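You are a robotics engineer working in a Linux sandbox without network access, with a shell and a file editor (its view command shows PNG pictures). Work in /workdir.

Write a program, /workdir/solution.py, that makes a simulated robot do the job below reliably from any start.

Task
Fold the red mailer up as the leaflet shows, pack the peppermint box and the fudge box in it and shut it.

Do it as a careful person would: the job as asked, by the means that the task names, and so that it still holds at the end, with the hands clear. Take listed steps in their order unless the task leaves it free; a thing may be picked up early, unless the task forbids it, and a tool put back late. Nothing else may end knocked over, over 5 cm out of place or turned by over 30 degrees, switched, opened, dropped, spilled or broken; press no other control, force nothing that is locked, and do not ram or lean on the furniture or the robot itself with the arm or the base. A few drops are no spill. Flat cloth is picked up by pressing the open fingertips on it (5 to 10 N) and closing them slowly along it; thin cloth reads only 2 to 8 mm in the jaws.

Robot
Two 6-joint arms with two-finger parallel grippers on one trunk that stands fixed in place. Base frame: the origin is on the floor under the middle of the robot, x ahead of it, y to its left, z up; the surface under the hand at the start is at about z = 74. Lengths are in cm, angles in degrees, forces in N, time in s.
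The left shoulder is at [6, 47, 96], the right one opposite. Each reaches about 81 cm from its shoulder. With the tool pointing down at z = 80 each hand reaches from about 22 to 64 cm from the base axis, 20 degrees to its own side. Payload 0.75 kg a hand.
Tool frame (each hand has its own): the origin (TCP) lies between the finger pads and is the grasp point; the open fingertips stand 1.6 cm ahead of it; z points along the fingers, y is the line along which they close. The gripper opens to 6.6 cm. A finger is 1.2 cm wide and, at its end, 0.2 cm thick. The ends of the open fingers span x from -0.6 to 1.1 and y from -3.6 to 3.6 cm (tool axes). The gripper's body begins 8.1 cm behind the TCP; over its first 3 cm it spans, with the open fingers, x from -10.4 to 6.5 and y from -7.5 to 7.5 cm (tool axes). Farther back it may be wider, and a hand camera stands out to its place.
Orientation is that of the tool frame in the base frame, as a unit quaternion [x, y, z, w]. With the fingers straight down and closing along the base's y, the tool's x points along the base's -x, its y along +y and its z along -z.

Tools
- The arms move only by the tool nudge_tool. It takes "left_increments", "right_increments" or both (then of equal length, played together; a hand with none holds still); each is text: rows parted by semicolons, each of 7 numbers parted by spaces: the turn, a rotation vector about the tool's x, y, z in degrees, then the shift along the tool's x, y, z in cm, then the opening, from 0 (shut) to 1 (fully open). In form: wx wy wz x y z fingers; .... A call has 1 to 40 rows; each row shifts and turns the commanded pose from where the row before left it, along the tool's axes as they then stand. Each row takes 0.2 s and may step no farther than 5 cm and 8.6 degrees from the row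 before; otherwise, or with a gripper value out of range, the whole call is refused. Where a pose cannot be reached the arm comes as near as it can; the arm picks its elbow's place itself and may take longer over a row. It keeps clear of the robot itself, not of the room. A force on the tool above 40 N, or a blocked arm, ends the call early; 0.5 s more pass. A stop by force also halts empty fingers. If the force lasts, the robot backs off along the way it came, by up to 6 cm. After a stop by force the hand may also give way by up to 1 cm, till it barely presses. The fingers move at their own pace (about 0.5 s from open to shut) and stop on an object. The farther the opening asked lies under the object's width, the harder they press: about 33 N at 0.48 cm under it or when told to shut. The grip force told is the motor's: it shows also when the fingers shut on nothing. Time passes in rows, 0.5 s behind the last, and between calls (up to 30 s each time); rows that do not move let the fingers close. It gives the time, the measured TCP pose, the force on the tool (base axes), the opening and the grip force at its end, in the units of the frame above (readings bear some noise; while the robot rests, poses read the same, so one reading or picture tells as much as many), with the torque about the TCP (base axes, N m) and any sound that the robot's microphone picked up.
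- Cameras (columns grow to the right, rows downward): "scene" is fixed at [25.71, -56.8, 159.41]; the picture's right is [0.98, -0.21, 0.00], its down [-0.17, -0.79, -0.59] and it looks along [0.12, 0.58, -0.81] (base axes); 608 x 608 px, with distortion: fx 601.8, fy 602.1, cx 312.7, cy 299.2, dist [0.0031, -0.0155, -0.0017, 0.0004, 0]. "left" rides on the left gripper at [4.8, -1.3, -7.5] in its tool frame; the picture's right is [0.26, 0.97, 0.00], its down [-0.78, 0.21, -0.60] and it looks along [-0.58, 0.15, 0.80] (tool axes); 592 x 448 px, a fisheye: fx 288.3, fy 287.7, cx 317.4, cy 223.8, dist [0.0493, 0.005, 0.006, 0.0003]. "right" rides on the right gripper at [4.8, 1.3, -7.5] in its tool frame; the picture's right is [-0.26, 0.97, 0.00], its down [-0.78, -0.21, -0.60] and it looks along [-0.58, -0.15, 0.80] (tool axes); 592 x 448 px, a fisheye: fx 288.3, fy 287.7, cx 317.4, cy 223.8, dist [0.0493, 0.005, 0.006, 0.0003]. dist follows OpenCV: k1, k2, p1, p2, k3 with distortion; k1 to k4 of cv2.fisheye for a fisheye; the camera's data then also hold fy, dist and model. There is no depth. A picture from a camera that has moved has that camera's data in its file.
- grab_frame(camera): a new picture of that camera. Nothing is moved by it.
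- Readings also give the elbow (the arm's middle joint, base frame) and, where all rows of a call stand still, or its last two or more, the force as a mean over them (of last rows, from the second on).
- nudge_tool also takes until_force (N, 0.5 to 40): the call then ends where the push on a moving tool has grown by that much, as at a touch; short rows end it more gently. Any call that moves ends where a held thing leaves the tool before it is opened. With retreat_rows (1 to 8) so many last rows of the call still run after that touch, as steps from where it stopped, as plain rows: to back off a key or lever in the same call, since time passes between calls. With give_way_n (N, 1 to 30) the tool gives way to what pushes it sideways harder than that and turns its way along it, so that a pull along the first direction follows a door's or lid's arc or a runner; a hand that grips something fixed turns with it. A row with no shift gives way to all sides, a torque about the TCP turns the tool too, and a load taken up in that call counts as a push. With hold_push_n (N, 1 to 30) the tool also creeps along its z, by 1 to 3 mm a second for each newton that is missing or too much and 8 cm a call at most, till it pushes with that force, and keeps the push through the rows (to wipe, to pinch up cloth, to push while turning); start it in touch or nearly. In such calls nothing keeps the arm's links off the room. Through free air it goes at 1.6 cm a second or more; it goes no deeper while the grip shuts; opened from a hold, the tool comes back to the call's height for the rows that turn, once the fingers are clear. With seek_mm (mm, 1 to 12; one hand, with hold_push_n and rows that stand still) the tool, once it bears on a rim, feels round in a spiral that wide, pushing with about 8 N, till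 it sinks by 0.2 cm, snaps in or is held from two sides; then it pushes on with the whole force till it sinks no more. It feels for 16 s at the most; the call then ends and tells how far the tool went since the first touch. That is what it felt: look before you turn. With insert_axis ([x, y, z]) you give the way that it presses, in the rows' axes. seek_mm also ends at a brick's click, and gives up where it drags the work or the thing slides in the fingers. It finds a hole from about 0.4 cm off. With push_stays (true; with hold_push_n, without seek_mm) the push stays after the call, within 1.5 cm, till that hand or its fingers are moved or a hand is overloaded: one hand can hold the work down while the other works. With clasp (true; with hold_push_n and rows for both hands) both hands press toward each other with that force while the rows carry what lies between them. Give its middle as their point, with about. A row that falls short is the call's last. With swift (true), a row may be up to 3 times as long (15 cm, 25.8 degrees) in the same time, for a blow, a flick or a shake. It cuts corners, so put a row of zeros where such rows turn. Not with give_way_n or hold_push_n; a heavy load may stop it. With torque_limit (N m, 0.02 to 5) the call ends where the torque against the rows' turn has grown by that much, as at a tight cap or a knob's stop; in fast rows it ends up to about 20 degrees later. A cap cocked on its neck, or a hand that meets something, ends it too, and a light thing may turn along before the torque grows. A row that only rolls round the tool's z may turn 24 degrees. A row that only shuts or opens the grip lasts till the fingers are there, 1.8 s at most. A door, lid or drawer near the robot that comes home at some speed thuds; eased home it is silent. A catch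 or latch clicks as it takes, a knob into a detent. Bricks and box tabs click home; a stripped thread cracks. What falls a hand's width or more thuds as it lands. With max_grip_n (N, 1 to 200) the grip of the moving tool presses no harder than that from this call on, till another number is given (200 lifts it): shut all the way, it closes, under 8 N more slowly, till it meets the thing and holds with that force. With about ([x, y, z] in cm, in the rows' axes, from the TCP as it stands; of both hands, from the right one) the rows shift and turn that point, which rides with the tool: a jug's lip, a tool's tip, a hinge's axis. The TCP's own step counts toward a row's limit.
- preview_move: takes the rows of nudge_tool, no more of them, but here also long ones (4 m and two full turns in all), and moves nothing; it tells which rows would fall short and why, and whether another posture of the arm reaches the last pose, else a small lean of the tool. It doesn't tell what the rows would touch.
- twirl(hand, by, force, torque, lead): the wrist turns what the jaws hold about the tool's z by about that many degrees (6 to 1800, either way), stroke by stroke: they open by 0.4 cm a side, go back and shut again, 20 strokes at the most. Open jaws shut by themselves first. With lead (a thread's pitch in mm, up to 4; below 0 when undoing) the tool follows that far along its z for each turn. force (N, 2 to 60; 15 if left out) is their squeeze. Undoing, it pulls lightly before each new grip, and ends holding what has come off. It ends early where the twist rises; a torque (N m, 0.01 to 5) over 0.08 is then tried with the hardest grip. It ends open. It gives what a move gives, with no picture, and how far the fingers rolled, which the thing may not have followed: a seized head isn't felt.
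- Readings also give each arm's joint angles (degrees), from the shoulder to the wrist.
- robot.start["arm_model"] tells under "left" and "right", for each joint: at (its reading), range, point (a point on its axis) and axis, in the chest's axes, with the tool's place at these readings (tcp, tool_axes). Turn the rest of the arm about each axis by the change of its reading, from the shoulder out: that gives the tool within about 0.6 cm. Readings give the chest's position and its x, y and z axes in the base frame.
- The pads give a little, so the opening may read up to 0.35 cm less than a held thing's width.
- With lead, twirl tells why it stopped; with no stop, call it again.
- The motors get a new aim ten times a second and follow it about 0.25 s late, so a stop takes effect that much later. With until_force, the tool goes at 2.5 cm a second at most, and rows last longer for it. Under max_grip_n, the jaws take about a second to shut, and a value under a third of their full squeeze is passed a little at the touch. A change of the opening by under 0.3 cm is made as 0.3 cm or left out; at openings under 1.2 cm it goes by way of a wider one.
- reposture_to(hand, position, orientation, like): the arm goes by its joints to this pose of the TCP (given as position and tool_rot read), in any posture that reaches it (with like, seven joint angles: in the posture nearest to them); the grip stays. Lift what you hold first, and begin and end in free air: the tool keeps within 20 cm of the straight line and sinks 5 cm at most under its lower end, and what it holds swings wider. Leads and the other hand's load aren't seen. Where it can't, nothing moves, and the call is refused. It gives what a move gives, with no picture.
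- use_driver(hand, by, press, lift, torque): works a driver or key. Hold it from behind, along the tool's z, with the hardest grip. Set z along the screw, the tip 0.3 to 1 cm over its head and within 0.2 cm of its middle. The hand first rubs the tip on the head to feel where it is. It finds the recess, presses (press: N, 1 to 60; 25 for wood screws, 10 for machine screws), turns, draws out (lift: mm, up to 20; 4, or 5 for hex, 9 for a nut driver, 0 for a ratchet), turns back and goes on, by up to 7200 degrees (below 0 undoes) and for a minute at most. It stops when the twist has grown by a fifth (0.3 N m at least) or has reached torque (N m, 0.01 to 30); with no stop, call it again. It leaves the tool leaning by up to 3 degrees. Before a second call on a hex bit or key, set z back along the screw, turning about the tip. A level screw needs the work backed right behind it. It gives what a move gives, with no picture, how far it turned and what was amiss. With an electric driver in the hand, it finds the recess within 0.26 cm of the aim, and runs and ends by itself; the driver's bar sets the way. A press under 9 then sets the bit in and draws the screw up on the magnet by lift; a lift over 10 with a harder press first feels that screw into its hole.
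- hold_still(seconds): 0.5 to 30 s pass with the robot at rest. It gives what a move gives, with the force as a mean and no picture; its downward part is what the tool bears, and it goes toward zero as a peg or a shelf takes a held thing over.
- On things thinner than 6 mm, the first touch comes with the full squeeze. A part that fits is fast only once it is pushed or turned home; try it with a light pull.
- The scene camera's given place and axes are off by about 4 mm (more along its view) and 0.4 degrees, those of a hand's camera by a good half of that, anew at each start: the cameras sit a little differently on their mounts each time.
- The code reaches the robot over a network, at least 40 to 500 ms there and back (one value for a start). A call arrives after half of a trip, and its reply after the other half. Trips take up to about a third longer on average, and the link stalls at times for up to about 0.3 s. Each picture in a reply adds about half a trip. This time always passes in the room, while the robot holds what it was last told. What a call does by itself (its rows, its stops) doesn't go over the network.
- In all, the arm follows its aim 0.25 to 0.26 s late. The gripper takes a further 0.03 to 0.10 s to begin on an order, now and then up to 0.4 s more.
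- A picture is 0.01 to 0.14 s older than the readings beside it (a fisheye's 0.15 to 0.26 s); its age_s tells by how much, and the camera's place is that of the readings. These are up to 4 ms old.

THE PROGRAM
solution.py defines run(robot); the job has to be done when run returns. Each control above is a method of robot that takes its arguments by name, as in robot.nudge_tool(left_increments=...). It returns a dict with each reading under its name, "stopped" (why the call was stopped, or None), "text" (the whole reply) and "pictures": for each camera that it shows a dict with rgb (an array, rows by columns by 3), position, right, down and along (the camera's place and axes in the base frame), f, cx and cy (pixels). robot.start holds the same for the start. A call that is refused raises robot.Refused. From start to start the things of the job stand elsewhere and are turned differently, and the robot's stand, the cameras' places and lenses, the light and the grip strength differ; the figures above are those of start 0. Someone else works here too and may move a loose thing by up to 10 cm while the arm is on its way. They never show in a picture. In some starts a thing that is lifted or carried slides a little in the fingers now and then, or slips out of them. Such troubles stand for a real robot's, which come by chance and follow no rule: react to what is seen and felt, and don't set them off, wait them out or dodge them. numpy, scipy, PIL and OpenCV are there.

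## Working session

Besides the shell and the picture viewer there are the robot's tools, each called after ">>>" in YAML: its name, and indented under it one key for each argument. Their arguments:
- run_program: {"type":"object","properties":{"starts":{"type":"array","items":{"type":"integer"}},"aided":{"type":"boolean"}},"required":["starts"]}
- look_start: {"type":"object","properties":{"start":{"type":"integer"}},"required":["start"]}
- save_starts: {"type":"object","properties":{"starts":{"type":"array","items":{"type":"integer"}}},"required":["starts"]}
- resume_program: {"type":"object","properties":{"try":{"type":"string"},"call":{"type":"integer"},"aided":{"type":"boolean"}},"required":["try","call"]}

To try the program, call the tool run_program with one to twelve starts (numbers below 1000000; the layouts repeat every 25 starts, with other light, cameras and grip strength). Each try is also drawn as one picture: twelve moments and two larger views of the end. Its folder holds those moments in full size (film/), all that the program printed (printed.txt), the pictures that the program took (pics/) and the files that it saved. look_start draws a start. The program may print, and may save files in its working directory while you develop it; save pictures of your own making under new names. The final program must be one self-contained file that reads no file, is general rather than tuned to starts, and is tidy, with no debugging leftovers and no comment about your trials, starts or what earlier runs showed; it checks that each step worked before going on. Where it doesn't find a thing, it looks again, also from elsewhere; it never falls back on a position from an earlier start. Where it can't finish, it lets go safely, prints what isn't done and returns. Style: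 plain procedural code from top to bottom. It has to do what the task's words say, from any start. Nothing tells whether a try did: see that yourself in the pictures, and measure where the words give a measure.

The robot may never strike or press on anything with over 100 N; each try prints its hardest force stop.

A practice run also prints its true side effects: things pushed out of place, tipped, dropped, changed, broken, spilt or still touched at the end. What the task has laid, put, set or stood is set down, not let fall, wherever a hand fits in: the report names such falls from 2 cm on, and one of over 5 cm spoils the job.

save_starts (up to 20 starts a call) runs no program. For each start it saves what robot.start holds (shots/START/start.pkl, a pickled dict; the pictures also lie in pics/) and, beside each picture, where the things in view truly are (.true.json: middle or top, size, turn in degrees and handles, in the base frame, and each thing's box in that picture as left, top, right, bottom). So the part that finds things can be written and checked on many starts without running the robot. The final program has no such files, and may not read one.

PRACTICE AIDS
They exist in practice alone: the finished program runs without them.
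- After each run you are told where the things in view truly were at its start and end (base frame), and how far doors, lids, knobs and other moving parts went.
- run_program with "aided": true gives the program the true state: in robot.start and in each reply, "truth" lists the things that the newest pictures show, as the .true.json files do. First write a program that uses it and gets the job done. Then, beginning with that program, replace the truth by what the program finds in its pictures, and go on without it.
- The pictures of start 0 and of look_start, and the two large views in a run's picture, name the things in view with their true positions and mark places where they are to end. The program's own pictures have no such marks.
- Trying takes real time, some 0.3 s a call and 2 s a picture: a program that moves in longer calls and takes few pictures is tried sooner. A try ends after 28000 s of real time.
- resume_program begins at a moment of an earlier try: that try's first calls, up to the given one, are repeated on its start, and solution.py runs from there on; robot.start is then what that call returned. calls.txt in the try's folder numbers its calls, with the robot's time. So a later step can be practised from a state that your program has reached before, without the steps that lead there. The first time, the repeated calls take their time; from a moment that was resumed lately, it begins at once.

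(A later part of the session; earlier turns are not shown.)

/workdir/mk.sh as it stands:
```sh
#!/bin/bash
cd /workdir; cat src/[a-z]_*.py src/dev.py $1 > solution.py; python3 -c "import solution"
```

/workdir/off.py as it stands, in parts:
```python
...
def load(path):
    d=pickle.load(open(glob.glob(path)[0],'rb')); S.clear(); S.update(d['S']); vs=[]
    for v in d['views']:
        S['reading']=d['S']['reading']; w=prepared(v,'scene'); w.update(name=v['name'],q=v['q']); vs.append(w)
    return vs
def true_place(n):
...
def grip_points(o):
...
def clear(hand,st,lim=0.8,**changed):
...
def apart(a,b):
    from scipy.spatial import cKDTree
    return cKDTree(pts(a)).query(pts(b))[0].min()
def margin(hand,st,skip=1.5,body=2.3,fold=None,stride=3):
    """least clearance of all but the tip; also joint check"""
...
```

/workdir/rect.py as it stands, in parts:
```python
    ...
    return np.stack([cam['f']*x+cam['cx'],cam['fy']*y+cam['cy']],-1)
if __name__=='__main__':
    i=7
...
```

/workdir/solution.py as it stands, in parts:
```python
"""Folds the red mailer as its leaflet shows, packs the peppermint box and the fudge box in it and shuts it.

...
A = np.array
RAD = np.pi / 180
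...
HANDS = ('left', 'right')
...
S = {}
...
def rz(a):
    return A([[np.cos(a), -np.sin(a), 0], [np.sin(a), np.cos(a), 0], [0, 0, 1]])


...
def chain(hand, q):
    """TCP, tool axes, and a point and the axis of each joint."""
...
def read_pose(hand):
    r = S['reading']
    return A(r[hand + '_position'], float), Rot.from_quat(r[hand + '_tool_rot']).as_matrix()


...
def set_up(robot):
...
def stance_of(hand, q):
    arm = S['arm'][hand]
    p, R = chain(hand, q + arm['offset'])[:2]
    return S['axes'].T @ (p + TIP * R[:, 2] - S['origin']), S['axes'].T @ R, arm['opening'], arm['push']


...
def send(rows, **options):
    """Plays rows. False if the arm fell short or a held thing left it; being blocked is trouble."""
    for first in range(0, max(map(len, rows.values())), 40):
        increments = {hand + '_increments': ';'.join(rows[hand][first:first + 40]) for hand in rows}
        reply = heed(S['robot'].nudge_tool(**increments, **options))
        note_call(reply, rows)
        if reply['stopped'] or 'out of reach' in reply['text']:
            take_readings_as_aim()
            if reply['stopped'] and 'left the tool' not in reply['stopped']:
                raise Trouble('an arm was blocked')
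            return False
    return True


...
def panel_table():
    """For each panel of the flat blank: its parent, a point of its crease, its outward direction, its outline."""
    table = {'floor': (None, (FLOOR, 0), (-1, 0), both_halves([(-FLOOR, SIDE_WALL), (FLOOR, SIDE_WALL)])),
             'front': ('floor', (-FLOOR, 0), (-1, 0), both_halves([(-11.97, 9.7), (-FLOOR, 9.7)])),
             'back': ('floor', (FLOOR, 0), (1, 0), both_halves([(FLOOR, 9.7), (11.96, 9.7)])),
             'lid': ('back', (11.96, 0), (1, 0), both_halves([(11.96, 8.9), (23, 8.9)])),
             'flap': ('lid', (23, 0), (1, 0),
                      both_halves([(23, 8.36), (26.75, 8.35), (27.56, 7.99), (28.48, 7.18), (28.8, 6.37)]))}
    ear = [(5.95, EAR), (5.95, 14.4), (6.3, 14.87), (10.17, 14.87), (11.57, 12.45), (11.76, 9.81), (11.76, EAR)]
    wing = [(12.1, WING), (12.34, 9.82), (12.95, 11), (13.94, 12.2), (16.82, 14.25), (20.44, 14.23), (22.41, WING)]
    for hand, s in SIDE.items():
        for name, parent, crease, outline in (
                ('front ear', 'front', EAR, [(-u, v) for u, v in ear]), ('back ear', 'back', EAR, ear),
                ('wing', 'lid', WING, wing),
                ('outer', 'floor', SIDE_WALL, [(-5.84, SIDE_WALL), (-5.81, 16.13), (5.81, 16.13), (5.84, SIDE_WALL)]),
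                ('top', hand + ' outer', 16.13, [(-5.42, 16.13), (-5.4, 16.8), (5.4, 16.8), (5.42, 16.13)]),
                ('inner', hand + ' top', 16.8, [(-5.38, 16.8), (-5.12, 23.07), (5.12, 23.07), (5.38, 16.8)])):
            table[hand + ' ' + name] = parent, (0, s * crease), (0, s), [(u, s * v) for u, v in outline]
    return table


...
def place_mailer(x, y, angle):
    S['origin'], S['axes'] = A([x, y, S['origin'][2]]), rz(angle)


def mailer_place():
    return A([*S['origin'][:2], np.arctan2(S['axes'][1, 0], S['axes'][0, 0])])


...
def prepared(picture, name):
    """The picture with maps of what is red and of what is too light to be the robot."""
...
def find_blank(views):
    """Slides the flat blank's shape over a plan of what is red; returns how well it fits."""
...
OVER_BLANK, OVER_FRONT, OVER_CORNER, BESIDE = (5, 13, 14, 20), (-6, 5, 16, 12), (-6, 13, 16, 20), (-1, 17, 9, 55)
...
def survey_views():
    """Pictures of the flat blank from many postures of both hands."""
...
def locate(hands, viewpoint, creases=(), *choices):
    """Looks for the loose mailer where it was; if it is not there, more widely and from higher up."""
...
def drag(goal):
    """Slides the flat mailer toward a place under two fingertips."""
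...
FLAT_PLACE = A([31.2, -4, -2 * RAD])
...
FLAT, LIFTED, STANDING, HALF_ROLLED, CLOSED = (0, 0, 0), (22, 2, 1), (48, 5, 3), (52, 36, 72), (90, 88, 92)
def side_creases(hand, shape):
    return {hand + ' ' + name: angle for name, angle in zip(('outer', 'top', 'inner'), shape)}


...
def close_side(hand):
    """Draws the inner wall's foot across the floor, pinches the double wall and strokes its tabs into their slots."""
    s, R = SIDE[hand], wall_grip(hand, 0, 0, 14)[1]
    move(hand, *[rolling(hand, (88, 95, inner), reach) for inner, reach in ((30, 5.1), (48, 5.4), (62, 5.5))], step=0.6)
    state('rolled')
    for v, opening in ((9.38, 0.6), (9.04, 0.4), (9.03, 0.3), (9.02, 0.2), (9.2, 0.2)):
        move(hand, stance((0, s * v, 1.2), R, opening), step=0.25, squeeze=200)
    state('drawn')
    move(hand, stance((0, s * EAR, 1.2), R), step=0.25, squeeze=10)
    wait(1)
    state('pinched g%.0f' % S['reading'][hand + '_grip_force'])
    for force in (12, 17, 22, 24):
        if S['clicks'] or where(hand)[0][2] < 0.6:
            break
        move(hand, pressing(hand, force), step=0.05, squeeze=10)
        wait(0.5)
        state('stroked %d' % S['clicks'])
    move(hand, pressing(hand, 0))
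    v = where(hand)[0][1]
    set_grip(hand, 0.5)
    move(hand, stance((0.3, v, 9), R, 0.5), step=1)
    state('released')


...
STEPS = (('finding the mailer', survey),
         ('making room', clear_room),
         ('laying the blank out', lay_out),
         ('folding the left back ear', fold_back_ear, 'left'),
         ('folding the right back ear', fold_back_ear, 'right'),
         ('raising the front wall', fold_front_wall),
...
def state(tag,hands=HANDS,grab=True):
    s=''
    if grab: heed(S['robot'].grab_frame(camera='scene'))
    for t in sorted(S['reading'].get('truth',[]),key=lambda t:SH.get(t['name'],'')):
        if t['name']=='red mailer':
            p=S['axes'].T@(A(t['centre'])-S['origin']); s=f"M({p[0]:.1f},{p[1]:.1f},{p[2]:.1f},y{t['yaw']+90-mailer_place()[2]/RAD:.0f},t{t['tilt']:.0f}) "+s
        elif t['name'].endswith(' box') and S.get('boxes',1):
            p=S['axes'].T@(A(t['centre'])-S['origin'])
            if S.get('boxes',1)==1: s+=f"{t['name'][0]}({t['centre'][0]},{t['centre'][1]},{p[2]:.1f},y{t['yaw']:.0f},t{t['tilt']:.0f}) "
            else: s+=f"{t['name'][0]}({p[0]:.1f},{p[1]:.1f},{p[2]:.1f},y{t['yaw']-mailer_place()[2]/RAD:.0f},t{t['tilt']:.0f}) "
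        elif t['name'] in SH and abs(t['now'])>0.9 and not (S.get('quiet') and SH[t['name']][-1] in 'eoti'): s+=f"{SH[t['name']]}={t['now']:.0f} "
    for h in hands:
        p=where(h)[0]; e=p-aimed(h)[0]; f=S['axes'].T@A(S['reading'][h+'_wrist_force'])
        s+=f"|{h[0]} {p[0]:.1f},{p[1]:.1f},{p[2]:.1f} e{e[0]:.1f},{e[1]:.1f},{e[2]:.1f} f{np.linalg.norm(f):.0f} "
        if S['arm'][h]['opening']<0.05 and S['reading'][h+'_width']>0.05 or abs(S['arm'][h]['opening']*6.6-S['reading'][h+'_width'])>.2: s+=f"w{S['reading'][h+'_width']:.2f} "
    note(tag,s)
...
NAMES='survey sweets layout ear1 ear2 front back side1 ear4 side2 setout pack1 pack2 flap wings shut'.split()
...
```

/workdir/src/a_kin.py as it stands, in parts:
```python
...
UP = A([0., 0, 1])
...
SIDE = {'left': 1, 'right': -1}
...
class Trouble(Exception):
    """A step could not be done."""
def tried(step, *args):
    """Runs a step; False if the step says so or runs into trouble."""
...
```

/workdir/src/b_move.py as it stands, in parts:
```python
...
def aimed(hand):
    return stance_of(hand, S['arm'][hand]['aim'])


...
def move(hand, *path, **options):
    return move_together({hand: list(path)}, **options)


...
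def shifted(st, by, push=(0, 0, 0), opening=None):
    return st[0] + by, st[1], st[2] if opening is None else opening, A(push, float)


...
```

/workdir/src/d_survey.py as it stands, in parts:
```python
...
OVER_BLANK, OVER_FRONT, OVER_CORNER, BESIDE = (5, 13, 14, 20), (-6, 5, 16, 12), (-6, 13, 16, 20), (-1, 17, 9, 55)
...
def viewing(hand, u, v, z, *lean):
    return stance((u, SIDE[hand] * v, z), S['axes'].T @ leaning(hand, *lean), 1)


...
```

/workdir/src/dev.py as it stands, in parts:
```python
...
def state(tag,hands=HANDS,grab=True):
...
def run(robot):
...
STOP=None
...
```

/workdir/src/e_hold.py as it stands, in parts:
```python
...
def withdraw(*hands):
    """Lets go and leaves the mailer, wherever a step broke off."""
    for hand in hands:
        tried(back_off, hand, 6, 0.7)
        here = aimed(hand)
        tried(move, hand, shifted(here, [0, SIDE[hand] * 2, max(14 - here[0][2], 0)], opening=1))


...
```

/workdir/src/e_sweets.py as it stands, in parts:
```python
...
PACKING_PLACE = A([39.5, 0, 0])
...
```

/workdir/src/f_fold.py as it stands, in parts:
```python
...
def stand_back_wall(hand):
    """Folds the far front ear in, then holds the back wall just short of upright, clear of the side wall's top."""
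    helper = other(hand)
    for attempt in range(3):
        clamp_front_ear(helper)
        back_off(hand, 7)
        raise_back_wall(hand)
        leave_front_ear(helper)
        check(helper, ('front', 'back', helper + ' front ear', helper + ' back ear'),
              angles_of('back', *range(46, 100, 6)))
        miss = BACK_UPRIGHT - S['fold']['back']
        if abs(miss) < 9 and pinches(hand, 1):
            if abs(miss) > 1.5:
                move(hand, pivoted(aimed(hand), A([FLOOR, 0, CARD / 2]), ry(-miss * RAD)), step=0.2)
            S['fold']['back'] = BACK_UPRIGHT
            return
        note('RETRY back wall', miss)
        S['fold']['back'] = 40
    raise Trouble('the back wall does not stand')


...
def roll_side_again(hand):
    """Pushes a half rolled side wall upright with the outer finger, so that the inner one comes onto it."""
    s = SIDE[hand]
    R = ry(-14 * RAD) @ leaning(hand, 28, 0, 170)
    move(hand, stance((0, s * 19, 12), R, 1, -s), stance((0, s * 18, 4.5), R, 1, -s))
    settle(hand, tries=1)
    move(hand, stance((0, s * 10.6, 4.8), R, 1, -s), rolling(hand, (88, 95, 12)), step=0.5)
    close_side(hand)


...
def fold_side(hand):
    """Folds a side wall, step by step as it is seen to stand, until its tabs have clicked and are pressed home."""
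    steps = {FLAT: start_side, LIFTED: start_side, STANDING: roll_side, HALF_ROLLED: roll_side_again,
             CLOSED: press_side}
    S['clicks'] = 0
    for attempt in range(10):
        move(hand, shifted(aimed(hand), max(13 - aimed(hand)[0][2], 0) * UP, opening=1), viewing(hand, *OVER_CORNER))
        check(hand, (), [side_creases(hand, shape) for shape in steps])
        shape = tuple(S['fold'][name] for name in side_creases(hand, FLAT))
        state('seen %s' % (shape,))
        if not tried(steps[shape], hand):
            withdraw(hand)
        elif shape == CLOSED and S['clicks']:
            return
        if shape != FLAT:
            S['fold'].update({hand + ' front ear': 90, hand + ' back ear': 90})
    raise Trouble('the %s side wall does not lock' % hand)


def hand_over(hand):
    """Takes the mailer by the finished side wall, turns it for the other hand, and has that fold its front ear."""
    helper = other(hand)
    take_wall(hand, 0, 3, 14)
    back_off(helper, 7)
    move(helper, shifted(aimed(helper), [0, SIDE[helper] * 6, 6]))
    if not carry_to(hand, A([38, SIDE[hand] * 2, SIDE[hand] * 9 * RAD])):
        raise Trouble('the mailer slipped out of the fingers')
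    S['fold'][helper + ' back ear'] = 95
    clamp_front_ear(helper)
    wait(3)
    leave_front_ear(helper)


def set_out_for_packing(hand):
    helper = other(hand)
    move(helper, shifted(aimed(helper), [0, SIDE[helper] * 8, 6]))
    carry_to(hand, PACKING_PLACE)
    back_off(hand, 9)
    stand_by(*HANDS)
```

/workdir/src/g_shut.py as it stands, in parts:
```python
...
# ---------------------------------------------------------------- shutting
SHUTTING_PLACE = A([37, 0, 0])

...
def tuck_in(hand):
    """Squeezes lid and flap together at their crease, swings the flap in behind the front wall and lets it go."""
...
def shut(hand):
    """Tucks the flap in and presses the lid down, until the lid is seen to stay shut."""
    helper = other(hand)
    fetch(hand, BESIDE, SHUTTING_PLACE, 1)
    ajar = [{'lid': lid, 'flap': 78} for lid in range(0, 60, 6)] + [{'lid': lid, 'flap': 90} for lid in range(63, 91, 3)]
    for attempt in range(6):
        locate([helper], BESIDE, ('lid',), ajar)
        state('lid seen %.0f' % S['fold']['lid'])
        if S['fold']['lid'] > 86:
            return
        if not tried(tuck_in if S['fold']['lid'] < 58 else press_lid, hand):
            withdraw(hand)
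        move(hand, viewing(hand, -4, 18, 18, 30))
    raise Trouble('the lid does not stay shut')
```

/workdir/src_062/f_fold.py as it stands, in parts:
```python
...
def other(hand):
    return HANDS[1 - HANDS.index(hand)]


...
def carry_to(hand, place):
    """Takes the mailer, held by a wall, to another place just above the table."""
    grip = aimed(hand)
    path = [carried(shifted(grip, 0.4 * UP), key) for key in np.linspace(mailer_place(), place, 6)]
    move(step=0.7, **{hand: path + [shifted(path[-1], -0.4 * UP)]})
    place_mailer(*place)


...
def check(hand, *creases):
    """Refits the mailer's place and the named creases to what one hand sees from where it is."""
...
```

```bash
cd /workdir && cat > fake.py <<'E'
"""kinematic dry run of the steps: python errors, joint limits, platform clearance"""
import sys,os; os.makedirs('/tmp/fk',exist_ok=True)
from off import *
import solution as M
os.chdir('/tmp/fk'); open('log.txt','w')
class Fake:
    Refused=KeyError
    def __init__(s,n):
        s.start=pickle.load(open(f'/workdir/shots/{n}/start.pkl','rb')); s.n=0; s.t=0; s.w={h:6.6 for h in HANDS}
        s.pose={h:(A(s.start[h+'_position'],float),Rot.from_quat(s.start[h+'_tool_rot']).as_matrix()) for h in HANDS}; s.worst={}
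    def rep(s):
        r=dict(stopped=None,text='',clock=s.t)
        for h in HANDS:
            p,R=chain(h,S['arm'][h]['aim'])[:2]
            r.update({h+'_position':p,h+'_tool_rot':Rot.from_matrix(R).as_quat(),h+'_width':s.w[h],h+'_wrist_force':[0,0,0],h+'_grip_force':0})
        return r
    def nudge_tool(s,**k):
        for h in HANDS:
            if h+'_increments' in k:
                rows=k[h+'_increments'].split(';'); s.w[h]=float(rows[-1].split()[-1])*6.6; n=len(rows)
        s.t+=0.2*n+0.8; return s.rep()
    def hold_still(s,seconds): s.t+=seconds; return s.rep()
    def grab_frame(s,camera): return s.rep()
_row=M.row_to; LOG=[]
def row_to(hand,q,opening,push):
    st=stance_of(hand,q); st=(st[0],st[1],round(opening,1),push); LOG.append((hand,q.copy(),st,dict(S['fold']),mailer_place()))
    return _row(hand,q,opening,push)
M.row_to=row_to
M.look=lambda *n:[]; M.pinches=lambda h,l:True
def refit(views,creases,choices):
    for c in choices:
        k=next(iter(c[0]))
        if 'outer' in k: S['fold'].update(side_creases(k.split()[0],SEQ.pop(0))); S['clicks']=2*(S['fold'][k]==90)
        elif k.endswith('back ear'): S['fold'][k]=100
        elif k=='lid': S['fold']['lid']=LID.pop(0)
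    return True
M.refit=refit; M.scan=lambda v,c:S['fold'].update(floor=43,back=43)
SEQ=[]; LID=[]
def platform(st,place):
    L=grip_points(st[2])[0][::7] if st[2] not in GP else GP[st[2]]; GP[st[2]]=L
    B=(L@st[1].T+st[0])@rz(place[2]).T+[*place[:2],74]; return np.maximum(B[:,0]-17,B[:,2]-83).min()
GP={}
def report(name):
    out=''
    for h in HANDS:
        L=[l for l in LOG if l[0]==h]
        if not L: continue
        Q=A([l[1] for l in L])/RAD; jump=np.abs(np.diff(Q,axis=0)).max() if len(Q)>1 else 0
        out+=f" {h[0]}: lo{np.round(Q.min(0)).astype(int)[[1,3,4,5]]} hi{np.round(Q.max(0)).astype(int)[[1,3,4,5]]} jump{jump:.0f} plat{min(platform(l[2],l[4]) for l in L):.1f}"
    print('%-7s t=%4.0f'%(name,S['robot'].t),out); LOG.clear()
if __name__=='__main__':
    set_up(Fake(3)); place_mailer(*true_place(3)); S['sweets']={'peppermint box':A([49,42,1.6]),'fudge box':A([49,-42,1.6])}
    M.sight=lambda name,v,o,a,span:(0.1,A([0.,0,0])); M.holds=lambda h,n:True
    M.sight_on_table=lambda name,v:(0.1,A([49,42 if name[0]=='p' else -42,1.6]))
    _w=M.width; M.width=lambda h:3.0 if 'shut'==CUR else _w(h)
    for name,(_,step,*args) in list(zip(NAMES,STEPS))[1:]:
        CUR=name; SEQ[:]=[FLAT,STANDING,HALF_ROLLED,CLOSED]; LID[:]=[0,30,80,90]
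        try: step(*args)
        except Trouble as e: print('TROUBLE',name,e)
        report(name)
    print(os.popen('grep -E "RETRY|posture" log.txt').read())
E
python3 fake.py
cat > t_lay.py <<'E'
from fake import *
for n in range(25):
    set_up(Fake(n)); views=[prepared(p,k) for k,p in S['robot'].start['pictures'].items()]
    sc=find_blank(views); e=mailer_place()-true_place(n); place_mailer(*true_place(n)); M.match_blank=lambda v:True
    open('log.txt','w'); survey_views()
    try: locate(HANDS,OVER_BLANK); drag(FLAT_PLACE)
    except Trouble as t: print('TROUBLE',t)
    print(n,'%.2f'%sc,np.round(e/[1,1,RAD]),np.round(true_place(n)/[1,1,RAD]),os.popen('grep -c RETRY log.txt').read().strip(),'plat %.1f'%min(platform(l[2],l[4]) for l in LOG)); LOG.clear()
E
python3 t_lay.py
```

```text
sweets  t=   0 
layout  t=  20  l: lo[10  2 28 -6] hi[41 48 83 50] jump4 plat11.2 r: lo[12  2 30 -5] hi[50 45 90 50] jump3 plat13.0
ear1    t=  79  l: lo[ 22   6  36 -37] hi[48 79 60 43] jump4 plat14.0 r: lo[12 20 34 24] hi[ 40  28  49 124] jump5 plat13.1
ear2    t= 138  l: lo[22 17 43 35] hi[ 51  21  57 131] jump5 plat13.8 r: lo[ 12   7  32 -50] hi[38 84 52 39] jump4 plat13.4
front   t= 265  l: lo[ 22 -31  16 -52] hi[ 62  48  96 128] jump5 plat2.4 r: lo[ 14 -86  36  20] hi[ 57  21 104 148] jump5 plat1.6
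back    t= 305  l: lo[ 19 -54  20 -41] hi[ 54  23  93 115] jump4 plat4.1 r: lo[ 9 13 27 24] hi[33 63 89 92] jump4 plat3.6
Hindered: the right arm cannot take the posture needed.
side1   t= 417  l: lo[ 33 -60  39 115] hi[ 35 -54  44 122] jump2 plat6.8 r: lo[   8  -26   23 -145] hi[ 40  72  58 167] jump5 plat6.7
ear4    t= 461  l: lo[ 10 -54  28  73] hi[ 35  60  53 115] jump5 plat4.7 r: lo[  28  -23   44 -126] hi[ 38 -13  52 149] jump5 plat5.9
Hindered: the left arm cannot take the posture needed.
side2   t= 572  l: lo[  10  -25   24 -146] hi[ 42  70  59 167] jump5 plat8.3 r: lo[  31  -18   37 -104] hi[  34  -17   44 -103] jump4 plat5.7
setout  t= 587  l: lo[-17 -22  46  29] hi[ 26   0  69 151] jump4 plat10.2 r: lo[ -17  -18   45 -120] hi[38  0 69 29] jump5 plat5.9
pack1   t= 631  l: lo[-17 -31  30 -44] hi[ 53   8  69 102] jump5 plat10.6 r: lo[-17   0  50 -48] hi[26 85 69 29] jump4 plat10.9
pack2   t= 672  l: lo[-17   0  50 -48] hi[26 85 69 29] jump4 plat10.9 r: lo[-17 -25  31 -88] hi[51  8 69 51] jump5 plat10.4
flap    t= 740  l: lo[ -16    1   28 -123] hi[ 51 150  92 126] jump5 plat4.5 r: lo[-15 -52  39 -82] hi[34 -2 68 24] jump4 plat3.2
wings   t= 798  l: lo[ 18  68  48 -56] hi[ 40 135  65  65] jump5 plat10.5 r: lo[ 10 -52  39 -83] hi[40 81 63 65] jump4 plat3.2
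shut    t= 935  l: lo[  1 -96  18 -82] hi[46 88 86 55] jump5 plat1.7 r: lo[ 23  74  49 -52] hi[23 88 58 53] jump5 plat12.5
posture [ 48.  29. 106.  39.  22. 171.]
RETRY roll_side_again the right arm cannot take the posture needed
posture [ 46.  30. 103.  37.  24. 172.]
RETRY roll_side_again the left arm cannot take the posture needed

0 0.83 [ 0. -1. -1.] [32. -3. -8.] 0 plat 7.1
1 0.72 [1. 1. 3.] [ 31.  -5. -18.] 0 plat 6.3
2 0.70 [ 0. -0.  1.] [32. -0.  8.] 0 plat 7.5
3 0.83 [-0.  1. -0.] [34.  1. 24.] 0 plat 8.7
4 0.84 [ 0. -1. -1.] [31. -7. 31.] 0 plat 6.6
5 0.72 [-0.  1.  0.] [32. -2. 30.] 0 plat 7.4
6 0.80 [-0.  0.  0.] [36.  6. -9.] 0 plat 9.4
7 0.85 [-0.  1. -0.] [35. -4.  9.] 0 plat 9.4
8 0.81 [-0. -2.  3.] [33. -7. -3.] 0 plat 8.4
9 0.73 [-0. -1. -1.] [32.  7.  7.] 0 plat 7.3
10 0.83 [ 0. -0. -1.] [33. -2. -8.] 0 plat 7.9
11 0.81 [ 0. -1.  0.] [36. -3.  6.] 0 plat 9.6
12 0.72 [ 1. -1.  3.] [30. -3. -9.] 0 plat 5.6
13 0.71 [-0. -2.  0.] [30.  8. 39.] 0 plat 5.0
14 0.84 [ 0. -1.  0.] [ 31. -10.  -6.] 0 plat 6.7
15 0.86 [ 0.  0. -0.] [36. -8. 21.] 0 plat 9.4
16 0.65 [ 0.  2. -2.] [ 32.  -5. -28.] 0 plat 7.8
17 0.71 [ 0.  0. -1.] [ 32.  -6. -20.] 0 plat 7.8
18 0.76 [ 0.  1. -3.] [27.  2. 24.] 0 plat 3.3
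19 0.79 [ 0. -1.  1.] [ 32.   7. -19.] 0 plat 7.1
20 0.78 [0. 0. 0.] [29. -5. 15.] 0 plat 4.9
21 0.58 [ 0.  1. -3.] [ 34.  -4. -18.] 0 plat 9.1
22 0.81 [ 0. -0.  1.] [ 37.   2. -34.] 0 plat 10.1
23 0.88 [-0. -1.  1.] [ 36.  -4. -31.] 0 plat 9.6
24 0.80 [ 0. -1.  3.] [34. -6. 24.] 0 plat 9.1
```

```bash
cd /workdir && sed -i 's/leaning(hand, 28, 0, 170)/leaning(hand, 28, 0, 158)/' src/f_fold.py && python3 - <<'E'
p='/workdir/src/g_shut.py'; s=open(p).read()
s=s.replace("""    ajar = [{'lid': lid, 'flap': 78} for lid in range(0, 60, 6)] + [{'lid': lid, 'flap': 90} for lid in range(63, 91, 3)]
""","""    ajar = [{'lid': lid, 'flap': 78 if lid < 60 else 90} for lid in (*range(0, 60, 6), *range(63, 91, 3))]
""")
open(p,'w').write(s)
p='/workdir/fake.py'; s=open(p).read()
s=s.replace("LOG.append((hand,q.copy(),st,dict(S['fold']),mailer_place()))","o=aimed(other(hand)); LOG.append((hand,q.copy(),st,dict(S['fold']),mailer_place(),(o[0],o[1],round(o[2],1)),sys._getframe(2).f_code.co_name if sys._getframe(2).f_code.co_name!='move' else sys._getframe(3).f_code.co_name))")
s=s.replace("    print('%-7s t=%4.0f'%(name,S['robot'].t),out); LOG.clear()","""    ap=min([(apart(l[2],l[5]),l[6]) for l in LOG[::4]] or [(0,'')]); print('%-7s t=%4.0f'%(name,S['robot'].t),out,'apart %.1f %s'%ap)
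    if name in sys.argv:
        seen={}; keepf=S['fold']
        for l in LOG[::2]:
            S['fold']=l[3]; m=margin(l[0],l[2],skip=4,body=0)
            if m<seen.get((l[0],l[6]),(0.8,))[0]: seen[l[0],l[6]]=(m,np.round(l[2][0],1),clear(l[0],l[2]))
        S['fold']=keepf
        for k,v in seen.items(): print('    ',k,'%.1f'%v[0],*v[1:])
    LOG.clear()""")
open(p,'w').write(s)
E
./mk.sh exp.py && python3 fake.py side1 ear4 setout pack1 flap wings shut | cut -c1-230
```

```text
sweets  t=   0  apart 0.0 
layout  t=  20  l: lo[10  2 28 -6] hi[41 48 83 50] jump4 plat11.2 r: lo[12  2 30 -5] hi[50 45 90 50] jump3 plat13.0 apart 11.6 tried
ear1    t=  79  l: lo[ 22   6  36 -37] hi[48 79 60 43] jump4 plat14.0 r: lo[12 20 34 24] hi[ 40  28  49 124] jump5 plat13.1 apart 2.7 lay_ear_over
ear2    t= 138  l: lo[22 17 43 35] hi[ 51  21  57 131] jump5 plat13.8 r: lo[ 12   7  32 -50] hi[38 84 52 39] jump4 plat13.4 apart 2.5 lay_ear_over
front   t= 265  l: lo[ 22 -31  16 -52] hi[ 62  48  96 128] jump5 plat2.4 r: lo[ 14 -86  36  20] hi[ 57  21 104 148] jump5 plat1.6 apart 3.9 swing_back_wall
back    t= 305  l: lo[ 19 -54  20 -41] hi[ 54  23  93 115] jump4 plat4.1 r: lo[ 9 13 27 24] hi[33 63 89 92] jump4 plat3.6 apart 3.3 sweep_and_clamp
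side1   t= 450  l: lo[ 33 -60  39 115] hi[ 35 -54  44 122] jump2 plat6.8 r: lo[  10  -26   21 -145] hi[ 40  72  58 158] jump5 plat6.7 apart 2.3 roll_side_again
     ('left', 'start_side') 0.5 [3.1 9.6 3.2] L 0.5(big d10.0); T 0.5(big d10.0); lbe -0.1(f+1 d2.8); lw 0.7(big d10.0); q[63, 34, 105, -56, 42, 117]
     ('right', 'close_side') -0.1 [ 0.  -9.5  1.2] floor 0.8(f+1 d0.0); rfe -0.1(f+1 d5.8); rbe -0.1(f+1 d3.5); ro 0.5(f+1 d0.0); ri -0.1(f-1 d7.8); q[56, 40, 90, -15, 42, -124]
     ('right', 'set_grip') 0.6 [ 0.  -9.5  1.2] floor 0.8(f-1 d0.0); rfe 0.6(f-1 d3.8); rbe 0.6(f-1 d3.5); ro -0.1(f+1 d2.2); rt 0.8(f+1 d4.8); ri 0.3(rail d9.7); q[56, 40, 90, -15, 42, -124]
     ('right', 'roll_side_again') -0.1 [-0.8 -7.9  5.6] L -0.1(big d10.0); T -0.1(big d12.5); rw 0.2(big d10.0); ri -0.1(f-1 d2.2); q[50, 32, 96, 14, 35, 19]
ear4    t= 495  l: lo[ 10 -54  28  73] hi[ 35  60  53 115] jump5 plat4.7 r: lo[  28  -23   44 -126] hi[ 38 -13  52 149] jump5 plat5.9 apart 4.0 back_off
     ('right', 'pinch') 0.0 [ 0.  -9.5  3. ] rfe -0.1(f+1 d3.2); rbe -0.1(f+1 d1.8); ro -0.1(f+1 d4.0); rt -0.1(f+1 d4.0); ri -0.1(f-1 d4.0); q[55, 34, 97, -18, 44, -103]
     ('right', 'carry_to') 0.4 [ 0.  -9.5  3.4] rfe -0.1(f+1 d2.5); rbe -0.1(f+1 d1.2); ro -0.1(f+1 d3.5); rt -0.1(f+1 d3.8); ri -0.1(f-1 d3.5); q[55, 33, 97, -18, 45, -104]
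     ('left', 'sweep_and_clamp') -0.0 [-5.4  6.5  3. ] F -0.1(f+1 d4.5); lfe -0.0(f+1 d4.8); q[47, 35, 102, 46, 33, 91]
side2   t= 639  l: lo[  12  -25   23 -146] hi[ 42  70  59 159] jump5 plat8.3 r: lo[  31  -18   37 -104] hi[  34  -17   44 -103] jump4 plat5.7 apart 1.8 roll_side_again
setout  t= 655  l: lo[-17 -22  46  29] hi[ 26   0  69 151] jump4 plat10.2 r: lo[ -17  -18   45 -120] hi[38  0 69 29] jump5 plat5.9 apart 7.5 set_out_for_packing
     ('right', 'carry_to') -0.1 [ 2.7 -7.2  3.4] L -0.1(cam d12.5); T 0.4(cam d12.5); rbe 0.8(f+1 d2.8); rw -0.1(cam d11.9); ro 0.5(f+1 d3.8); rt 0.0(f+1 d3.8); ri -0.1(f+1 d3.5); q[52, 42, 80, -13, 48, -130]
pack1   t= 699  l: lo[-17 -31  30 -44] hi[ 53   8  69 102] jump5 plat10.6 r: lo[-17   0  50 -48] hi[26 85 69 29] jump4 plat10.9 apart 4.6 lay_in
     ('left', 'lay_in') 0.5 [ 2.1 -0.   2.5] F 0.5(f-1 d6.8); q[60, 52, 65, -26, 54, -16]
pack2   t= 739  l: lo[-17   0  50 -48] hi[26 85 69 29] jump4 plat10.9 r: lo[-17 -25  31 -88] hi[51  8 69 51] jump5 plat10.4 apart 5.1 lay_in
flap    t= 808  l: lo[ -16    1   28 -123] hi[ 51 150  92 126] jump5 plat4.5 r: lo[-15 -52  39 -82] hi[34 -2 68 24] jump4 plat3.2 apart 3.4 push_front_wall
     ('right', 'pinch') -0.1 [-1.2 -9.5  4. ] F 0.4(f+1 d4.8); rfe -0.1(f+1 d3.8); ro -0.1(f+1 d4.0); rt -0.1(f-1 d4.5); ri -0.1(f-1 d4.2); q[62, 34, 102, -52, 39, -78]
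     ('left', 'overfold_flap') -0.0 [ 4.3  6.4 15.2] L 0.7(f+1 d2.5); lw -0.0(f+1 d5.8); q[33, 51, 107, 143, 92, -123]
wings   t= 866  l: lo[ 18  68  48 -56] hi[ 40 135  65  65] jump5 plat10.5 r: lo[ 10 -52  39 -83] hi[40 81 63 65] jump4 plat3.2 apart 10.2 sweep_and_clamp
     ('right', 'set_grip') -0.1 [ 5.8 -5.2 11.9] L -0.1(f+1 d5.8); T 0.7(f+1 d5.8); rw -0.1(f+1 d9.2); q[31, 37, 93, 80, 48, 63]
     ('left', 'sweep_and_clamp') 0.8 [ 5.8  5.4 11.9] L 0.8(f-1 d5.8); lw 0.7(rail d9.7); q[31, 37, 93, 80, 48, 63]
     ('left', 'set_grip') -0.1 [ 5.8  5.2 11.9] L -0.1(f-1 d5.8); T 0.7(f-1 d5.8); lw -0.1(f-1 d9.2); q[31, 37, 93, 80, 48, 63]
     ('right', 'sweep_and_clamp') 0.8 [ 5.8 -5.4 11.9] L 0.8(f+1 d5.8); rw 0.7(rail d9.7); q[31, 37, 93, 80, 48, 63]
shut    t=1002  l: lo[  1 -96  18 -82] hi[46 88 86 55] jump5 plat1.7 r: lo[ 23  74  49 -52] hi[23 88 58 53] jump5 plat12.5 apart 13.0 lift_off
     ('left', 'pinch') -0.1 [-1.2  9.5  4. ] F 0.3(f+1 d4.5); lfe -0.1(f+1 d3.8); lo -0.1(f-1 d4.0); lt -0.1(f+1 d4.5); li -0.1(f+1 d4.2); platform 1.8(big); q[65, 33, 105, -53, 39, -74]
     ('left', 'carry_to') -0.0 [-3.7  9.5  4.4] F -0.1(f+1 d2.8); lfe -0.1(f+1 d2.5); lo -0.1(f-1 d2.8); lt -0.1(f+1 d2.5); li -0.1(f+1 d2.5); platform 0.5(big); q[68, 31, 107, -53, 41, -71]
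     ('left', 'set_grip') 0.3 [-1.2  9.5  4. ] F 0.3(f+1 d4.5); platform 1.8(big); q[65, 33, 105, -53, 39, -74]
     ('left', 'tuck_in') -0.1 [-4.3  1.5  8.9] T -0.1(f+1 d7.2); q[63, 26, 105, -27, 18, -9]
     ('left', 'lift_off') -0.1 [-4.9  1.5  7. ] L 0.1(rail d10.3); T -0.1(rail d9.7); lw 0.3(rail d9.7); q[58, 29, 101, 13, 25, -44]
```

```bash
cd /workdir && sed -i 's/leaning(hand, 28, 0, 158)/leaning(hand, 28, 0, 196)/' src/f_fold.py && python3 - <<'E'
p='/workdir/src/f_fold.py'; s=open(p).read()
old=s[s.index("    S['clicks'] = 0\n    for attempt in range(10)"):s.index("def hand_over")]
new='''    S['clicks'] = presses = 0
    for attempt in range(12):
        move(hand, shifted(aimed(hand), max(13 - aimed(hand)[0][2], 0) * UP, opening=1), viewing(hand, *OVER_CORNER))
        check(hand, (), [side_creases(hand, shape) for shape in steps])
        shape = tuple(S['fold'][name] for name in side_creases(hand, FLAT))
        state('seen %s' % (shape,))
        if shape == CLOSED and presses >= (1 if S['clicks'] else 3):
            S['fold'].update({hand + ' front ear': 90, hand + ' back ear': 90})
            return
        if not tried(steps[shape], hand):
            withdraw(hand)
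        presses = presses + 1 if shape == CLOSED else 0
    raise Trouble('the %s side wall does not lock' % hand)


'''
s=s.replace(old,new)
s=s.replace("""    helper = other(hand)
    move(helper, shifted(aimed(helper), [0, SIDE[helper] * 8, 6]))
    carry_to(hand, PACKING_PLACE)""","""    carry_to(hand, PACKING_PLACE)""")
open(p,'w').write(s)
E
sed -i 's/SEQ\[:\]=\[FLAT,STANDING,HALF_ROLLED,CLOSED\]/SEQ[:]=[FLAT,STANDING,HALF_ROLLED,CLOSED,CLOSED]/' fake.py
./mk.sh exp.py && python3 fake.py side1 | grep -A6 -E '^side1' | cut -c1-230
cat > t_shut.py <<'E'
from fake import *
set_up(Fake(3)); M.width=lambda h:3.0
S['fold'].update(front=90,back=88,flap=78); [S['fold'].update(side_creases(h,CLOSED)) for h in HANDS]
for x,y,a in ((36,0,0),(37,0,0),(38.5,0,0),(39.5,0,0),(40.5,0,0),(41.5,0,0),(39.5,-2,-5),(39.5,2,5),(39.5,-2,5),(39.5,2,-5)):
    place_mailer(x,y,a*RAD); move('left',viewing('left',-4,18,18,30)); LOG.clear()
    try: tuck_in('left')
    except Trouble as e: print(e)
    Q=A([l[1] for l in LOG])/RAD; print(x,y,a,np.round(Q.min(0)),np.round(Q.max(0)),'%.1f'%min(platform(l[2],l[4]) for l in LOG),'%.0f'%np.abs(np.diff(Q[:,3])).sum())
E
python3 t_shut.py
```

```text
side1   t= 411  l: lo[ 33 -60  39 115] hi[ 35 -54  44 122] jump2 plat6.8 r: lo[   3  -26   25 -145] hi[ 40  72  59 157] jump5 plat6.7 apart 2.6 roll_side
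     ('left', 'start_side') 0.5 [3.1 9.6 3.2] L 0.5(big d10.0); T 0.5(big d10.0); lbe -0.1(f+1 d2.8); lw 0.7(big d10.0); q[63, 34, 105, -56, 42, 117]
     ('right', 'close_side') -0.1 [ 0.  -9.9  1.8] ro -0.1(f+1 d3.5); rt -0.1(f+1 d4.0); ri -0.1(f+1 d6.2); q[55, 39, 90, -15, 42, -124]
     ('right', 'set_grip') 0.6 [ 0.  -9.5  1.2] floor 0.8(f-1 d0.0); rfe 0.6(f-1 d3.8); rbe 0.6(f-1 d3.5); ro -0.1(f+1 d2.2); rt 0.8(f+1 d4.8); ri 0.3(rail d9.7); q[56, 40, 90, -15, 42, -124]
ear4    t= 451  l: lo[ 10 -54  28  73] hi[ 35  60  53 115] jump5 plat4.7 r: lo[  12  -18   44 -126] hi[38 17 52 31] jump5 plat5.9 apart 4.0 back_off
Hindered: the left arm cannot take the posture needed.
side2   t= 556  l: lo[   5  -25   26 -146] hi[ 42  70  60 155] jump5 plat8.3 r: lo[  31  -18   37 -104] hi[  34  -17   44 -103] jump4 plat5.7 apart 2.7 close_side
36 0 0 [ 35.   1.  48. -96.  18. -52.] [ 70.  43. 118.  34.  84.  56.] 2.6 245
37 0 0 [ 34.   3.  43. -96.  18. -53.] [ 69.  46. 116.  34.  86.  55.] 3.2 246
38.5 0 0 [ 33.   5.  34. -96.  17. -53.] [ 67.  50. 114.  34.  90.  54.] 4.4 247
39.5 0 0 [ 32.   6.  26. -97.  17. -53.] [ 65.  54. 112.  34.  94.  53.] 5.4 247
a place is out of reach of the left handTraceback (most recent call last):
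  File "/workdir/t_shut.py", line 8, in <module>
    Q=A([l[1] for l in LOG])/RAD; print(x,y,a,np.round(Q.min(0)),np.round(Q.max(0)),'%.1f'%min(platform(l[2],l[4]) for l in LOG),'%.0f'%np.abs(np.diff(Q[:,3])).sum())
                                                       ~~~~~^^^
    return umr_minimum(a, axis, None, out, keepdims, initial, where)
ValueError: zero-size array to reduction operation minimum which has no identity
```

```bash
cd /workdir && sed -i 's/leaning(hand, 28, 0, 196)/leaning(hand, 24, 0, 204)/' src/f_fold.py && sed -i 's/SHUTTING_PLACE = A(\[37, 0, 0\])/SHUTTING_PLACE = A([37.6, 0, 0])/' src/g_shut.py && ./mk.sh exp.py && python3 fake.py | grep -E '^side|Hind|post' | cut -c1-200
cat > sm.sh <<'E'
#!/bin/bash
# summary of the last run: per start the last stage and anything flagged
cd /workdir; n=${1:-$(ls runs | tail -1 | cut -c1-3)}; for d in runs/${n}_*; do echo "# ${d#runs/} $(grep '^==' $d/log.txt | tail -1 | cut -d' ' -f2,5,6) $(tail -1 $d/printed.txt | cut -c1-120)"; grep -E '^(BAD|TROUBLE|ODD|RETRY|posture)' $d/log.txt | sed -E "s/; the commanded pose is now the measured one//; s/the held thing left the tool/LEFT/; s/the force on the tool passed its limit at/FORCE/" | cut -c1-130 | head -${2:-8}; done
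E
```

```text
side1   t= 449  l: lo[ 33 -60  39 115] hi[ 35 -54  44 122] jump2 plat6.8 r: lo[  10  -26   25 -160] hi[ 40  72  58 157] jump5 plat6.7 apart 2.6 roll_side
side2   t= 631  l: lo[  12  -25   26 -159] hi[ 42  70  59 155] jump5 plat8.3 r: lo[  31  -18   37 -104] hi[  34  -17   44 -103] jump4 plat5.7 apart 2.5 roll_side_again
```

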